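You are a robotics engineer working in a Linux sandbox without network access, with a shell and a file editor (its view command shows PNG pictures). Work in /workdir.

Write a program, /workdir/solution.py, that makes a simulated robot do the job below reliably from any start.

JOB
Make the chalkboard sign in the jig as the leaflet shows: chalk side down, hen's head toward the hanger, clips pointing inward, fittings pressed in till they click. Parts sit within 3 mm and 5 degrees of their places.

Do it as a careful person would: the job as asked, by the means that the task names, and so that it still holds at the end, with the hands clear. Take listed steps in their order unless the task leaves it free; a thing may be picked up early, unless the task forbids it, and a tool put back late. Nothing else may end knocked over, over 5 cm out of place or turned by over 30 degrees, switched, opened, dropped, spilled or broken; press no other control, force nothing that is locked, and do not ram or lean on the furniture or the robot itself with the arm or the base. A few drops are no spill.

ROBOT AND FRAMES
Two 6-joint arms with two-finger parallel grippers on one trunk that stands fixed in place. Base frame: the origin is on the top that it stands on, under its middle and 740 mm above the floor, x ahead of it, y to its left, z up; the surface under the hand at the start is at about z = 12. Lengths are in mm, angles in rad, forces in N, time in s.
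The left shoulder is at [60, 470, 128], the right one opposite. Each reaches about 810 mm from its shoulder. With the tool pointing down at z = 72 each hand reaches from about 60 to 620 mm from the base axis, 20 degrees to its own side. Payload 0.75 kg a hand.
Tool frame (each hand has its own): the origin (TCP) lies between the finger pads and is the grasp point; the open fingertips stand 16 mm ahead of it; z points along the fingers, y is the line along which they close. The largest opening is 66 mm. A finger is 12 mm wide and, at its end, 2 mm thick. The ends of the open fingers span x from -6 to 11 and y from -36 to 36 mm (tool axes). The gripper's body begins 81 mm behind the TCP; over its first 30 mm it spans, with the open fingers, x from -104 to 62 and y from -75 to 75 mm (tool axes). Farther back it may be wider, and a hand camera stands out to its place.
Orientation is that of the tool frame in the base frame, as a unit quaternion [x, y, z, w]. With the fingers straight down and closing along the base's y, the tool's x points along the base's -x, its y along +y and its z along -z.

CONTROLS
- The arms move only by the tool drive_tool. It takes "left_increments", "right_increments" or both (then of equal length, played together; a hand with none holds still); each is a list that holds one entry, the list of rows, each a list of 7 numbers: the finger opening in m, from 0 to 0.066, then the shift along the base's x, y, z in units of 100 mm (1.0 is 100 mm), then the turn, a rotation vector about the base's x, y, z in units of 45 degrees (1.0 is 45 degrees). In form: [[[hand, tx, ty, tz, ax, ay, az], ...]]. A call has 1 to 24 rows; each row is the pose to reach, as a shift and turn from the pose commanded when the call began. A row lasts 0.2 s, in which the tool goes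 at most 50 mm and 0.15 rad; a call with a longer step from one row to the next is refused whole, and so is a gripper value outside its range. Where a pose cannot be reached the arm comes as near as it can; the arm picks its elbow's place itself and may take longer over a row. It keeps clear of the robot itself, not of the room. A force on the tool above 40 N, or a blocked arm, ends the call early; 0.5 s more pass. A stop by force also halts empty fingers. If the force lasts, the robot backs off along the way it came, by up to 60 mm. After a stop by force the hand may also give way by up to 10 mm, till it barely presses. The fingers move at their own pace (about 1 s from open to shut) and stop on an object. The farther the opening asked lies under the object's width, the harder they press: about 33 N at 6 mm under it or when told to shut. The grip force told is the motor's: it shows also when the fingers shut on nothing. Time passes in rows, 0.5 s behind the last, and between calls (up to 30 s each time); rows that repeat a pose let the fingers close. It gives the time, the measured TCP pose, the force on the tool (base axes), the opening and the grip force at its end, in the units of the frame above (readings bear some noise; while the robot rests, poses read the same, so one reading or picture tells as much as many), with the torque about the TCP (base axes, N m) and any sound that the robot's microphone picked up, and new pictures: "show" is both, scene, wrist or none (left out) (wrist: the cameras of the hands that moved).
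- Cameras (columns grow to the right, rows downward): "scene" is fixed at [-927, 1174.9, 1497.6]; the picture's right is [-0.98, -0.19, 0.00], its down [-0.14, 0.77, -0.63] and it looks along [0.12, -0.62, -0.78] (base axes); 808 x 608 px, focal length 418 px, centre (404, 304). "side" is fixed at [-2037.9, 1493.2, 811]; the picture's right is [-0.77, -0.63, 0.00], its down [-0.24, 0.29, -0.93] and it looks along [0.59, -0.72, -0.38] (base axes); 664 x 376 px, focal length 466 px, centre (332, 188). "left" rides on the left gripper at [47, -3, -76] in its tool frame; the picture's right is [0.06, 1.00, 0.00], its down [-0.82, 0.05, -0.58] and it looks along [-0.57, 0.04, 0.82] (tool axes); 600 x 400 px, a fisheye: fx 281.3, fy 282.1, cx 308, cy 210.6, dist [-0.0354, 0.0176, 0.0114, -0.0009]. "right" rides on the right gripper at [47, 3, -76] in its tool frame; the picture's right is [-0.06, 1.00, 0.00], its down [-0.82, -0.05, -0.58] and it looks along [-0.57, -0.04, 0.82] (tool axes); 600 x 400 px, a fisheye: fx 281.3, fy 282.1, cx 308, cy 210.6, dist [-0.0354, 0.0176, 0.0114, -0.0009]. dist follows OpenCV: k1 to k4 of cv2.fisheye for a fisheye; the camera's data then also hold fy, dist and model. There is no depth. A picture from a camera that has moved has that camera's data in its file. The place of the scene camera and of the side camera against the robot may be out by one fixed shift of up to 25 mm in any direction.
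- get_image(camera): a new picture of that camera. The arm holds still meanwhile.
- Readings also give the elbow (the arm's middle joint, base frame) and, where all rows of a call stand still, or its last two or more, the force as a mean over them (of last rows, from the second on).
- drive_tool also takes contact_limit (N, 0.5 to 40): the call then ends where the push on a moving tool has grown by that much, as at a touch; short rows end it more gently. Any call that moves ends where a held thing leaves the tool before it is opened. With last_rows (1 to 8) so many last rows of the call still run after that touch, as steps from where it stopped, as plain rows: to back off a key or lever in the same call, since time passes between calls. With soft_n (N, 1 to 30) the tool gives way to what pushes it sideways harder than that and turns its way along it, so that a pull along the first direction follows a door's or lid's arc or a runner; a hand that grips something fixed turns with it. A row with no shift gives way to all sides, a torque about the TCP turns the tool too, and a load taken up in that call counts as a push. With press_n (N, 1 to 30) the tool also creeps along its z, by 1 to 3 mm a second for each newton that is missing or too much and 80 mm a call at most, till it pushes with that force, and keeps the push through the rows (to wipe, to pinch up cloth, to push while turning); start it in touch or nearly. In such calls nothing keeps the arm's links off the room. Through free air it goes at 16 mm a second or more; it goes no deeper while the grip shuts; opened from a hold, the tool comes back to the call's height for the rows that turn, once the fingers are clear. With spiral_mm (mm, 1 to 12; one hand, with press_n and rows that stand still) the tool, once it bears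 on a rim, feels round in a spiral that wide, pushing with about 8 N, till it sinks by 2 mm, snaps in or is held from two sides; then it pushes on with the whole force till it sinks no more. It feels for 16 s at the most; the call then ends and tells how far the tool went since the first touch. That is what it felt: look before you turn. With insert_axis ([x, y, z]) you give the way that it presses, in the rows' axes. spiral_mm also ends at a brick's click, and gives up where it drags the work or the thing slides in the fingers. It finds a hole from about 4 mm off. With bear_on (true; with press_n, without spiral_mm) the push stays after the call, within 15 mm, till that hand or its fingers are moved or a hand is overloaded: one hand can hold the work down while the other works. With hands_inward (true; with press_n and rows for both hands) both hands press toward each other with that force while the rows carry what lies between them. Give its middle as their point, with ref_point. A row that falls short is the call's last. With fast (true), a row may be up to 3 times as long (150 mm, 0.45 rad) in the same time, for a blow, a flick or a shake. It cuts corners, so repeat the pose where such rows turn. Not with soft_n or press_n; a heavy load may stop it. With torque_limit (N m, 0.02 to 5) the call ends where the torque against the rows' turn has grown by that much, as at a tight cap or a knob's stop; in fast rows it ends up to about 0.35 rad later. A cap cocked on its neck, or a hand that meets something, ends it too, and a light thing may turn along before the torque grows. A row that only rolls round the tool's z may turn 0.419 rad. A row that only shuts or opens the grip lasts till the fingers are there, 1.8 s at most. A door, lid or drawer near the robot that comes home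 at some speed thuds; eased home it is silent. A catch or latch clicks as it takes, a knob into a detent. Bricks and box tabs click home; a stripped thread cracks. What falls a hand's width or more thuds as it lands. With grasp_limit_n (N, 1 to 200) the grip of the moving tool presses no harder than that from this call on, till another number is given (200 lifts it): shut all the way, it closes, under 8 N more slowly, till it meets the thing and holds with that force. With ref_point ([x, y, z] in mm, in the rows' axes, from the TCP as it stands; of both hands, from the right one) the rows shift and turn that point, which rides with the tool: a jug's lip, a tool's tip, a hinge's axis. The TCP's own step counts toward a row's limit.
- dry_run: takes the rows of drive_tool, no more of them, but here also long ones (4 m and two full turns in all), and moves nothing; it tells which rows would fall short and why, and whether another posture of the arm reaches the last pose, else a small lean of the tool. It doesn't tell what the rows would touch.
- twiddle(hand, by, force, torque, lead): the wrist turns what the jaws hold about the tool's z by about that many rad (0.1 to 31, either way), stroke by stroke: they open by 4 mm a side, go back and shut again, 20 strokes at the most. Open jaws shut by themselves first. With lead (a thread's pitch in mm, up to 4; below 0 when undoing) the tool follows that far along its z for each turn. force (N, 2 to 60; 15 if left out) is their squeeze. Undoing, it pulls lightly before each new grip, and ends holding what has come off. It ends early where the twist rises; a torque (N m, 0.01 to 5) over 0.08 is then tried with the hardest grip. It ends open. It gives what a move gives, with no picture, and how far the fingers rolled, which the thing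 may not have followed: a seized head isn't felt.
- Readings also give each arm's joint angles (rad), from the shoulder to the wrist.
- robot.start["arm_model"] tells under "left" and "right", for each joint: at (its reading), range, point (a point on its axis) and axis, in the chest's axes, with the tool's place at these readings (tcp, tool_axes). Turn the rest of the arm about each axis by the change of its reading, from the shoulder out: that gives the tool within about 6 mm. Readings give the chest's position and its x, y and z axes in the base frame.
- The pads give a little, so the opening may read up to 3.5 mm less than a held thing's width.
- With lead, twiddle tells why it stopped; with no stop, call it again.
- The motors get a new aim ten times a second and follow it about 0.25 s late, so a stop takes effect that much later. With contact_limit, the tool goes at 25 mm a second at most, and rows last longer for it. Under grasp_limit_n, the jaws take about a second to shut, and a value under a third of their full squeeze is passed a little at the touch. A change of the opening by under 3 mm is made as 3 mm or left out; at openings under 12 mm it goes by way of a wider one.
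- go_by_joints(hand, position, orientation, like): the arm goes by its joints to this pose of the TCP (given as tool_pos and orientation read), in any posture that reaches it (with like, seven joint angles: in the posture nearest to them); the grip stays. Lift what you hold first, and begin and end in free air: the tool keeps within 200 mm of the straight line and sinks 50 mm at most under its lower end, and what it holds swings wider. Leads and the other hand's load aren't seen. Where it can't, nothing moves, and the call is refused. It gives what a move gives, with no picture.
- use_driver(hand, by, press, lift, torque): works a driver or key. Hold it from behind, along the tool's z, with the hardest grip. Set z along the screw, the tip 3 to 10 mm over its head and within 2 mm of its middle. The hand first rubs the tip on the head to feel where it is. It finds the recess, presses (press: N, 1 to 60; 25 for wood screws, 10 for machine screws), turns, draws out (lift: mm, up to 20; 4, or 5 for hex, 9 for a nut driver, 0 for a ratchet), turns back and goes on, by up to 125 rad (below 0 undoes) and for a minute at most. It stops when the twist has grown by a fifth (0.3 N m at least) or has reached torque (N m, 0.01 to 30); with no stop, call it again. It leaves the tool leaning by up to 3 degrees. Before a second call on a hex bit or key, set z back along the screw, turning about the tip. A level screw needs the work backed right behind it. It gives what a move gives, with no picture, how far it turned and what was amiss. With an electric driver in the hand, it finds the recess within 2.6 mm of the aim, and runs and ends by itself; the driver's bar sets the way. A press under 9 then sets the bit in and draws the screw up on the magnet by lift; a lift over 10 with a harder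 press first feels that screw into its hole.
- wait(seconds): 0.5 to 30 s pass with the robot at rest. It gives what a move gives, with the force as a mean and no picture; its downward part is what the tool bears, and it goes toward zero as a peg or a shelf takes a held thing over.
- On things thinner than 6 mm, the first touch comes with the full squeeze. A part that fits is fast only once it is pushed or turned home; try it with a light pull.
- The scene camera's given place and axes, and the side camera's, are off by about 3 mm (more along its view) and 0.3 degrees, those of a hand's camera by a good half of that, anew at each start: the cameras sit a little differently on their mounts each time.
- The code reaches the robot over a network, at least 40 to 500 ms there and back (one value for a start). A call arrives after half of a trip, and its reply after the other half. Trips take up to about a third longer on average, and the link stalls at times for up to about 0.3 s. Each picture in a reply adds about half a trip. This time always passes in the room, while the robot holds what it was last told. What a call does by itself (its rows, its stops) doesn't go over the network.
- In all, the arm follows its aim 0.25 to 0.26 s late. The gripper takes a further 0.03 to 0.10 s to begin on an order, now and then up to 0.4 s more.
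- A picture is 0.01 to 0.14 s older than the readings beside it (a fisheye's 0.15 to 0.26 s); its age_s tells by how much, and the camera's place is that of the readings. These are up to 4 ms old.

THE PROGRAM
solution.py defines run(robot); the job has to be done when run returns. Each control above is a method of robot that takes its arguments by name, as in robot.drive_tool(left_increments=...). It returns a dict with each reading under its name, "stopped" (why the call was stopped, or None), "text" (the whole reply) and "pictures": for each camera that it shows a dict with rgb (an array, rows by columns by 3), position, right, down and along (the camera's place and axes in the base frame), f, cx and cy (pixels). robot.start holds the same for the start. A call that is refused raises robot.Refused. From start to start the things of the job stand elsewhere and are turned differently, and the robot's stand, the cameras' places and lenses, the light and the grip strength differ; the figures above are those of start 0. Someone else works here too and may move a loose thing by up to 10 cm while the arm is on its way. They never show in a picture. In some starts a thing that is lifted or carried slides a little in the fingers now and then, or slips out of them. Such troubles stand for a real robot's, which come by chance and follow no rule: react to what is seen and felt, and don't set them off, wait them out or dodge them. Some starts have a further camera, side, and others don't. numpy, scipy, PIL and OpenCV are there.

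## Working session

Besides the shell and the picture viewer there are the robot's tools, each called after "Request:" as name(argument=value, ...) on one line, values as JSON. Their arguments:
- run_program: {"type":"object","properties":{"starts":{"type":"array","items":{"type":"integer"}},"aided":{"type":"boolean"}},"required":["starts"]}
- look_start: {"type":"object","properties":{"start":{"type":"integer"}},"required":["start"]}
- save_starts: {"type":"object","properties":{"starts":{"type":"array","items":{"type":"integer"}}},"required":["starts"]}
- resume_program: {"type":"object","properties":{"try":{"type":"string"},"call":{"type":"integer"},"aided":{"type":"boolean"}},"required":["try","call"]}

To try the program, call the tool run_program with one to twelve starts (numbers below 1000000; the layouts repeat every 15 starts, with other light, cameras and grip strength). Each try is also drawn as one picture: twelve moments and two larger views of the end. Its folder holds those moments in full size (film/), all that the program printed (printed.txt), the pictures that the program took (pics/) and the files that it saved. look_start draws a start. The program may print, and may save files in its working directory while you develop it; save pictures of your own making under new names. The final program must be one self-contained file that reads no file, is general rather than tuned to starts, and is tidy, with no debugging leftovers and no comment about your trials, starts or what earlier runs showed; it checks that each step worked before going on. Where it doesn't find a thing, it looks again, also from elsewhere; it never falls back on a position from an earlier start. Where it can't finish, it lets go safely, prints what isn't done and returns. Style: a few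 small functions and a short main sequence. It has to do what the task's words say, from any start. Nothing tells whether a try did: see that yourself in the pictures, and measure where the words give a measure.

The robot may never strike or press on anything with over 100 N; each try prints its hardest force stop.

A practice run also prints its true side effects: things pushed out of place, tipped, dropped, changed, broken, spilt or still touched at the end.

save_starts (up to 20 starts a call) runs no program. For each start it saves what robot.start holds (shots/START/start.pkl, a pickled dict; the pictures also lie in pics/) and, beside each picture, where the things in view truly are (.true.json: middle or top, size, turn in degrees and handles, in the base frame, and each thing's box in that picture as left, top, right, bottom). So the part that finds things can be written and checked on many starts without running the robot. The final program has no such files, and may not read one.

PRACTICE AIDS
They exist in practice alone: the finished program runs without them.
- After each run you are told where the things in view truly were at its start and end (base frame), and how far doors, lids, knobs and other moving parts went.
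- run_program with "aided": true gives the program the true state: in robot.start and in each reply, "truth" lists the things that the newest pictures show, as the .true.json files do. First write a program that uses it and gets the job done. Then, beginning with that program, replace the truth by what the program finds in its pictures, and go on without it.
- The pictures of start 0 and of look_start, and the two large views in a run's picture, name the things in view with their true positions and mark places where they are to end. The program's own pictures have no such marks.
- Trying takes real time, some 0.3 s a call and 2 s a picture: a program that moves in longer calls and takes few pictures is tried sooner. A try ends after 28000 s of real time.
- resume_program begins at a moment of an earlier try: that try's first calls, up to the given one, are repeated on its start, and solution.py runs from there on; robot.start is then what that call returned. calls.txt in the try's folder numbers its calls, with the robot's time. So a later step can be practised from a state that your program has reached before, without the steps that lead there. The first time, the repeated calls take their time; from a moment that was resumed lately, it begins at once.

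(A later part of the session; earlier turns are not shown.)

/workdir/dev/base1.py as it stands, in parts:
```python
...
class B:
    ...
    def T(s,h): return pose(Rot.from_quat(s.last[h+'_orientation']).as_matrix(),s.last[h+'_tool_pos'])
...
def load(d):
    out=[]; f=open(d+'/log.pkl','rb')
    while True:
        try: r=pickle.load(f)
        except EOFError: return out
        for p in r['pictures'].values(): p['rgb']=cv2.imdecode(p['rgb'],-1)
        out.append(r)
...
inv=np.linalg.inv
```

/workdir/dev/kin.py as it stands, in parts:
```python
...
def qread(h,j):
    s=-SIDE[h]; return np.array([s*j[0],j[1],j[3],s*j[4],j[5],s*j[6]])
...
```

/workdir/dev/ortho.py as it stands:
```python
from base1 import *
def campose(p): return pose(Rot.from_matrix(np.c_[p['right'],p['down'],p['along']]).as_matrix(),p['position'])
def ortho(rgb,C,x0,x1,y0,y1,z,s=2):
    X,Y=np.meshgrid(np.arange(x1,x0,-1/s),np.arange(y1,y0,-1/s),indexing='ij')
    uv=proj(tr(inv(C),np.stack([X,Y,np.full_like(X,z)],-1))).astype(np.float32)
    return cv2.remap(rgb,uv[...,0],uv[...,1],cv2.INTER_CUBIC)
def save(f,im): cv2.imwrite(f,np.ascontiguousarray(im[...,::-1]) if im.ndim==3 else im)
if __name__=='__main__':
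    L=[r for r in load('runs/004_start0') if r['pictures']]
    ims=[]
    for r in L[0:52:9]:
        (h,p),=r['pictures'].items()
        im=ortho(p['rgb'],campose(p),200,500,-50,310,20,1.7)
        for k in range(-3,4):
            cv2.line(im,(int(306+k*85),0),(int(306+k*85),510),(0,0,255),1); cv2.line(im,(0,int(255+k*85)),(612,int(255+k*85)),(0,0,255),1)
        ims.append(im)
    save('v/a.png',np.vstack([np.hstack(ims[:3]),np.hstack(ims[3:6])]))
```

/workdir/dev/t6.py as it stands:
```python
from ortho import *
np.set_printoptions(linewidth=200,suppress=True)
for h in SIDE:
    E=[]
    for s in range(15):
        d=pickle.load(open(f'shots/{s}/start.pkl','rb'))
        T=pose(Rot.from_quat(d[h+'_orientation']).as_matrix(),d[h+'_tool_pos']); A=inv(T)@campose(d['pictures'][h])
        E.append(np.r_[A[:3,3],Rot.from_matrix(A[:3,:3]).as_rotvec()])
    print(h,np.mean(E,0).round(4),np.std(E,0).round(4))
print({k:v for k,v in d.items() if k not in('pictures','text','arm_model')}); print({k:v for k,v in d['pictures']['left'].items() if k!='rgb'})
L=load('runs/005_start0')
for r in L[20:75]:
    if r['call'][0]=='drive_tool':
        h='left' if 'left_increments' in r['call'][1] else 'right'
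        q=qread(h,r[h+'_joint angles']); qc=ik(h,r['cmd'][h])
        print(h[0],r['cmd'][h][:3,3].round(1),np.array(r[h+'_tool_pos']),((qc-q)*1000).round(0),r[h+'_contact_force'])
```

```bash
cd /workdir && python3 dev/t6.py
```

```text
left [ 46.3392  -2.7984 -75.127   -0.4898  -0.4611   1.4591] [0.4203 0.3085 0.2212 0.001  0.0013 0.001 ]
right [ 46.3469   2.7147 -76.4927  -0.4684  -0.4977   1.5746] [0.5057 0.5534 0.1286 0.001  0.0011 0.0012]
{'stopped': None, 'time': 0.0, 'left_tool_pos': [382.7, 281.6, 217.1], 'left_orientation': [0.002, 1.0, 0.004, -0.007], 'left_contact_force': [-0.1, 0.5, -0.3], 'left_moment': [0.0, -0.06, 0.01], 'left_gripper_width': 65.9, 'left_gripper_force': 0.0, 'left_joint angles': [0.527, 0.058, 0.0, 1.536, 0.002, 1.562, 0.524], 'left_elbow': [126.1, 431.0, 424.2], 'right_tool_pos': [350.2, -43.8, 215.4], 'right_orientation': [-0.002, 1.0, -0.007, -0.006], 'right_contact_force': [-0.6, -0.1, 0.0], 'right_moment': [0.03, -0.05, -0.01], 'right_gripper_width': 65.9, 'right_gripper_force': 0.1, 'right_joint angles': [0.972, 0.668, 0.0, 0.602, 0.002, 1.888, 0.969], 'right_elbow': [191.1, -278.0, 325.9], 'chest position': [-0.1, -0.0, 128.2], 'chest axes': [[1.0, -0.0002, 0.0], [0.0002, 1.0, 0.0], [0.0, 0.0, 1.0]]}
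{'position': array([338. , 278.3, 292.8]), 'right': array([-0.0553,  0.9985,  0.0072]), 'down': array([0.8249, 0.0417, 0.5638]), 'along': array([ 0.5626,  0.0371, -0.8258]), 'f': 281.3, 'cx': 308.0, 'cy': 210.6, 'fy': 282.1, 'dist': array([-0.0354,  0.0176,  0.0114, -0.0009]), 'model': 'fisheye', 'age_s': 0.191}
l [380. 130.  70.] [378.7 129.9  69.4] [ 3.  2. -6. -2.  5.  4.] [-0.8, 1.4, -0.9]
l [380. 130.  70.] [378.7 130.   69.4] [ 3.  2. -6. -2.  5.  4.] [0.2, 1.2, 0.3]
l [381.2 131.2  69.4] [378.5 129.9  69.3] [ 5.  5. -9.  2.  9.  9.] [0.6, -1.1, 0.6]
l [382.4 132.4  68.9] [379.7 131.9  69.3] [  3.   8. -12.   6.  11.   2.] [0.2, -1.4, 0.5]
l [383.5 133.6  68.4] [381.1 134.1  69.4] [  5.  11. -15.  -4.  10.   9.] [-3.8, 2.9, 0.5]
l [384.7 134.9  67.8] [381.3 135.1  69.3] [  5.  14. -18.  -0.  12.   5.] [-5.2, 5.7, -0.6]
l [385.9 136.1  67.3] [382.7 136.8  69. ] [  2.  17. -21.   4.  15.   7.] [-3.6, 2.9, 1.5]
l [387.  137.3  66.7] [383.5 139.3  67.3] [  2.  13. -21.   1.   8.   1.] [-7.3, 7.4, -0.6]
l [387.  137.3  66.7] [383.7 139.2  67.6] [  2.  13. -19.   1.   8.   1.] [-6.5, 6.6, -1.2]
l [385.9 136.1  67.3] [383.7 139.2  67.7] [  0.  10. -16.  -3.   2.  -4.] [-6.9, 7.8, -1.3]
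l [384.7 134.9  67.8] [383.9 137.5  67.8] [ -2.   7. -11.  -1.   5.   0.] [0.7, -1.1, 1.1]
l [383.5 133.6  68.4] [383.  136.4  67.6] [  0.   4. -10.  -5.   1.  -2.] [-0.6, 0.5, -0.1]
l [382.4 132.4  68.9] [382.4 134.6  67.3] [-2.  1. -7. -6.  4.  2.] [4.4, -3.9, 1.7]
l [381.2 131.2  69.4] [381.2 133.7  65.8] [-2. -2. -9. -5.  7. -1.] [5.5, -4.7, 0.8]
l [380. 130.  70.] [379.9 132.3  66. ] [-3. -5. -6. -3.  5.  3.] [5.1, -5.2, 1.3]
l [378.8 128.8  70.6] [378.9 131.5  65.8] [-1. -8. -5. -7.  1. -1.] [4.8, -4.4, -0.4]
l [377.6 127.6  71.1] [377.5 130.1  64.9] [ -3. -11.  -6.  -1.   2.   0.] [8.1, -7.7, -1.3]
l [376.4 126.4  71.7] [376.  129.3  64.9] [ -2. -11.  -8.  -5.   3.  -4.] [8.3, -8.8, -0.4]
l [375.3 125.2  72.2] [374.9 127.7  64.5] [  0. -12.  -8.  -7.   6.   2.] [7.3, -7.0, -1.3]
l [374.1 124.   72.8] [373.6 127.1  64.8] [  0. -15.  -5. -11.   2.   0.] [7.6, -8.4, -1.8]
l [372.9 122.9  73.4] [372.8 125.6  65.7] [ -1. -15.  -4.  -7.  -2.   0.] [8.9, -9.0, -1.6]
l [372.9 122.9  73.4] [372.5 125.5  65.9] [ -1. -15.  -4.  -7.  -2.   0.] [7.1, -8.3, -0.4]
l [372.9 122.9  73.4] [372.4 125.5  66. ] [ -1. -15.  -4.  -7.  -2.   0.] [7.5, -7.4, -1.2]
l [374.1 124.   72.8] [372.  126.1  65.3] [  1. -10. -11.  -3.   6.   5.] [7.7, -9.0, -0.7]
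l [375.3 125.2  72.2] [372.  126.2  65.4] [  3.  -7. -15.   1.  10.   2.] [4.2, -5.8, -2.5]
l [376.4 126.4  71.7] [372.5 128.4  65.6] [  4.  -4. -17.  -0.   7.   5.] [-0.8, 0.5, -3.0]
l [377.6 127.6  71.1] [372.8 129.8  66. ] [  4.  -1. -18.   1.   4.   1.] [-3.7, 3.4, -4.6]
l [378.8 128.8  70.6] [375.  131.4  66.5] [  1.   2. -21.   5.   8.   1.] [-1.7, 2.0, -1.6]
l [380. 130.  70.] [376.5 132.3  67.4] [  1.   5. -20.   2.  10.  -3.] [-5.3, 5.0, -2.0]
l [381.2 131.2  69.4] [377.9 133.7  68.4] [  3.   8. -20.  -3.   7.   2.] [-6.4, 7.3, -1.6]
l [382.4 132.4  68.9] [378.9 134.2  68.6] [  1.  11. -21.   1.  11.   7.] [-5.8, 4.3, -0.7]
l [383.5 133.6  68.4] [380.1 135.   68.2] [  2.  11. -19.   5.  10.   2.] [-8.2, 6.7, -0.8]
l [384.7 134.9  67.8] [381.1 136.7  67.5] [  2.  12. -20.  -0.  11.   2.] [-7.2, 7.1, -1.5]
l [385.9 136.1  67.3] [382.4 137.6  66.8] [  0.  10. -20.   4.   8.   3.] [-7.8, 7.1, -0.5]
l [387.  137.3  66.7] [383.6 138.8  67.1] [  2.  13. -21.  -0.  12.   3.] [-7.1, 7.5, -1.0]
```

```bash
mkdir -p /workdir/src && cd /workdir && cat > src/a_geometry.py <<'E'
"""Assembles the framed chalkboard sign in its jig. Lengths are in mm, angles in rad, poses 4 x 4 matrices."""
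from itertools import product

import cv2
import numpy as np
from numpy.linalg import inv, norm
from scipy.optimize import least_squares
from scipy.spatial import ConvexHull
from scipy.spatial.transform import Rotation

X, Y, Z = np.eye(3)
DEG = np.pi / 180


class Trouble(Exception):
    """A step did not work out."""


# ---------------------------------------------------------------- geometry

def pose(shift=(0, 0, 0), turn=(0, 0, 0)):
    """The pose, or the array of poses, with this position and rotation vector."""
    shift, turn = np.broadcast_arrays(np.asarray(shift, float), np.asarray(turn, float))
    out = np.zeros(shift.shape[:-1] + (4, 4))
    out[..., :3, :3] = Rotation.from_rotvec(turn.reshape(-1, 3).copy()).as_matrix().reshape(shift.shape + (3,))
    out[..., :3, 3], out[..., 3, 3] = shift, 1
    return out


def spin(axis, angle):
    return pose(turn=np.multiply.outer(angle, axis))


def gap(start, end):
    """The shift and the rotation vector, in the outer axes, that lead from one pose to another."""
    turn = end[..., :3, :3] @ np.swapaxes(start[..., :3, :3], -1, -2)
    turn = Rotation.from_matrix(turn.reshape(-1, 3, 3)).as_rotvec().reshape(turn.shape[:-1])
    return np.concatenate([end[..., :3, 3] - start[..., :3, 3], turn], -1)


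def moved(start, step):
    """The inverse of gap."""
    out = pose(turn=step[..., 3:]) @ start
    out[..., :3, 3] = start[..., :3, 3] + step[..., :3]
    return out


def carry(frame, points):
    """Points given in a frame, or in each of an array of frames, in the outer axes."""
    origin = frame[:3, 3] if frame.ndim == 2 else frame[..., None, :3, 3]
    return points @ np.swapaxes(frame[..., :3, :3], -1, -2) + origin


def unit(vectors):
    return vectors / (norm(vectors, axis=-1, keepdims=True) + 1e-12)


def box(xs, ys, zs):
    return np.array(list(product(xs, ys, zs)), float)


def ring(x, y, radius, z, count=12):
    angles = np.arange(count) * 2 * np.pi / count
    return np.c_[x + radius * np.cos(angles), y + radius * np.sin(angles), np.full(count, z)]


class Shape:
    """A union of convex solids, with points sampled along their edges."""

    def __init__(self, solids, step):
        self.solids, self.planes, rows = solids, [], []
        for number, corners in enumerate(solids):
            hull = ConvexHull(corners)
            self.planes.append(np.unique(hull.equations.round(6), axis=0))
            for (face, corner), other in np.ndenumerate(hull.neighbors):
                normals = hull.equations[[face, other], :3]
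                if other > face and normals[0] @ normals[1] < 0.9999:
                    a, b = corners[np.delete(hull.simplices[face], corner)]
                    count = max(1, round(norm(b - a) / step))
                    rows += [np.r_[a + (b - a) * (i + 0.5) / count, unit(b - a), normals.ravel(), number]
                             for i in range(count)]
        rows = np.array(rows)
        self.points, self.tangents, self.owner = rows[:, :3], rows[:, 3:6], rows[:, 12]
        self.normals = rows[:, 6:12].reshape(-1, 2, 3)
        self.middle = (self.points.min(0) + self.points.max(0)) / 2

    def hit(self, eye, rays):
        """After how many of its lengths each ray meets the shape."""
        first = np.full(len(rays), np.inf)
        for planes in self.planes:
            slope = rays @ planes[:, :3].T + 1e-12
            reach = -(planes[:, :3] @ eye + planes[:, 3]) / slope
            enter, leave = np.where(slope < 0, reach, 0).max(1), np.where(slope > 0, reach, np.inf).min(1)
            first = np.where(enter < leave, np.minimum(enter, first), first)
        return first

    def edges(self, eye):
        """The edge points that an eye sees, the outward way across each, and which lie on the outline."""
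        sight = unit(eye - self.points)
        facing = np.einsum('nij,nj->ni', self.normals, sight)
        border = facing.prod(1) < 0
        crease = (facing.min(1) > 0.25) & (self.normals.prod(1).sum(1) < 0.6)
        chosen = np.flatnonzero(border | crease)
        points, outward = self.points[chosen], unit(self.normals[chosen].sum(1))
        across = unit(np.cross(self.tangents[chosen], sight[chosen]))
        across *= np.where((across * outward).sum(1) < 0, -1, 1)[:, None]
        outline = border[chosen] & np.isinf(self.hit(eye, points + 0.3 * across - eye))
        seen = outline | (self.hit(eye, points + 0.3 * outward - eye) >= 1)
        for k in (0, 1):
            beside = points + 0.3 * self.normals[chosen, k] - 0.1 * self.normals[chosen, 1 - k]
            seen &= outline | ~self.holds(beside)
        return points[seen], across[seen], outline[seen]

    def holds(self, points):
        return np.any([(points @ p[:, :3].T + p[:, 3]).max(1) < 0 for p in self.planes], 0)


E
python3 - <<'E'
import sys; sys.path.insert(0,'dev')
from base1 import *
import json
np.set_printoptions(linewidth=200,suppress=True)
# colour statistics round the true places in the start pictures of the hands
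ims=[]
for s in range(15):
    d=pickle.load(open(f'shots/{s}/start.pkl','rb'))
    ims.append(cv2.resize(d['pictures']['right']['rgb'][::-1,::-1],None,fx=.55,fy=.55,interpolation=cv2.INTER_AREA))
cv2.imwrite('v/a.png',np.vstack([np.hstack(ims[i:i+5]) for i in(0,5,10)])[...,::-1])
E
```

```text
(no output)
```

View /workdir/v/a.png

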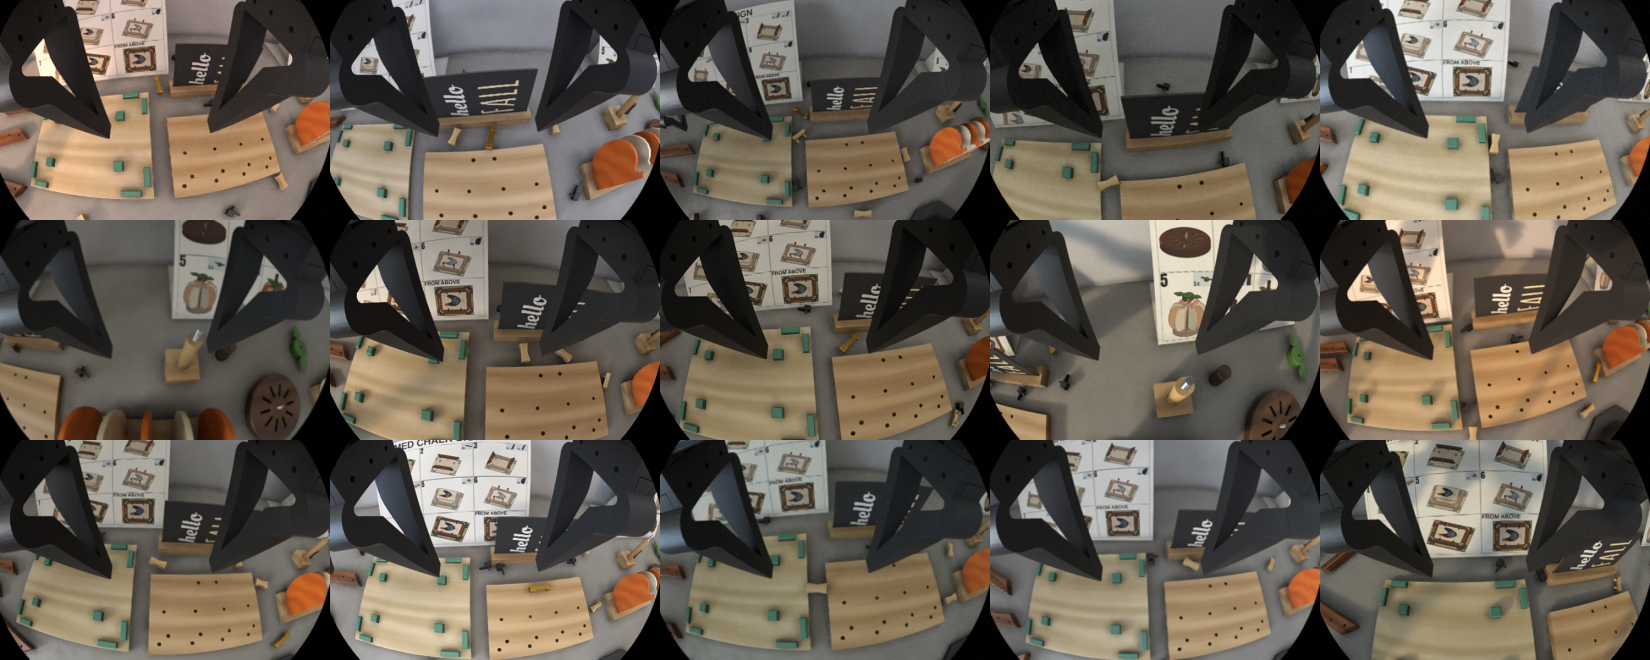

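```bash
cd /workdir && cat > dev/t6.py <<'E'
from ortho import *
np.set_printoptions(linewidth=200,suppress=True)
for s in(0,1,8):
    E={h:[] for h in SIDE}; Q={h:[] for h in SIDE}
    for r in load(f'runs/004_start{s}'):
        for h,p in r['pictures'].items():
            st=r['state']; q=qread(h,st[h+'_joint angles']); T=fk(h,q); A=inv(T)@campose(p)
            E[h].append(np.r_[A[:3,3],Rot.from_matrix(A[:3,:3]).as_rotvec()]); Q[h].append((q,campose(p),pose(Rot.from_quat(st[h+'_orientation']).as_matrix(),st[h+'_tool_pos'])))
    for h in SIDE:
        m=np.mean(E[h],0); A=pose(rv(m[3:]),m[:3]); print(s,h,m.round(4),np.std(E[h],0).round(4))
        print('   dq pic',(1000*np.std([ik(h,C@inv(A))-q for q,C,T in Q[h]],0)).round(2),'dq tool',(1000*np.std([ik(h,T)-q for q,C,T in Q[h]],0)).round(2),'pic-tool',np.std([(C@inv(A))[:3,3]-T[:3,3] for q,C,T in Q[h]],0).round(2),'pic-fk',np.std([(C@inv(A))[:3,3]-fk(h,q)[:3,3] for q,C,T in Q[h]],0).round(2))
E
python3 dev/t6.py
```

```text
0 left [ 46.4384  -2.6517 -75.1566  -0.4911  -0.4618   1.4573] [0.4355 0.4274 0.2116 0.0007 0.0009 0.0007]
   dq pic [0.94 0.82 1.55 0.51 0.82 1.06] dq tool [0.85 0.74 1.16 1.2  0.97 1.26] pic-tool [0.22 0.26 0.17] pic-fk [0.3  0.27 0.21]
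0 right [ 46.7395   2.4664 -76.9125  -0.4691  -0.498    1.5741] [0.5153 0.5026 0.3426 0.001  0.0012 0.0011]
   dq pic [0.86 1.58 2.51 0.71 1.23 0.94] dq tool [0.89 1.04 1.21 1.2  1.24 1.22] pic-tool [0.35 0.31 0.16] pic-fk [0.38 0.36 0.35]
1 left [ 46.3969  -2.6403 -75.3875  -0.4907  -0.4618   1.4582] [0.3995 0.3811 0.2422 0.001  0.0008 0.001 ]
   dq pic [0.97 1.1  1.27 0.63 0.81 0.92] dq tool [0.98 1.21 1.39 1.44 1.47 1.67] pic-tool [0.27 0.22 0.19] pic-fk [0.34 0.3  0.26]
1 right [ 46.5736   2.7274 -76.6759  -0.4698  -0.4988   1.5748] [0.5417 0.5496 0.3335 0.0009 0.0008 0.0009]
   dq pic [0.8  1.67 3.58 0.64 1.9  0.75] dq tool [0.68 1.52 2.37 1.27 1.9  1.38] pic-tool [0.18 0.23 0.16] pic-fk [0.27 0.26 0.32]
8 left [ 46.5527  -2.633  -75.3047  -0.4907  -0.4622   1.4595] [0.2706 0.3541 0.2936 0.001  0.001  0.0008]
   dq pic [0.96 0.94 1.11 0.59 0.73 0.93] dq tool [0.96 0.81 0.84 1.01 0.88 1.21] pic-tool [0.21 0.23 0.17] pic-fk [0.29 0.28 0.27]
8 right [ 46.5618   2.348  -76.8594  -0.4693  -0.4987   1.5757] [0.4108 0.3115 0.226  0.0009 0.0008 0.001 ]
   dq pic [0.71 1.5  2.36 0.54 1.   0.93] dq tool [0.69 0.97 1.39 0.99 1.32 1.13] pic-tool [0.29 0.3  0.16] pic-fk [0.32 0.34 0.23]
```

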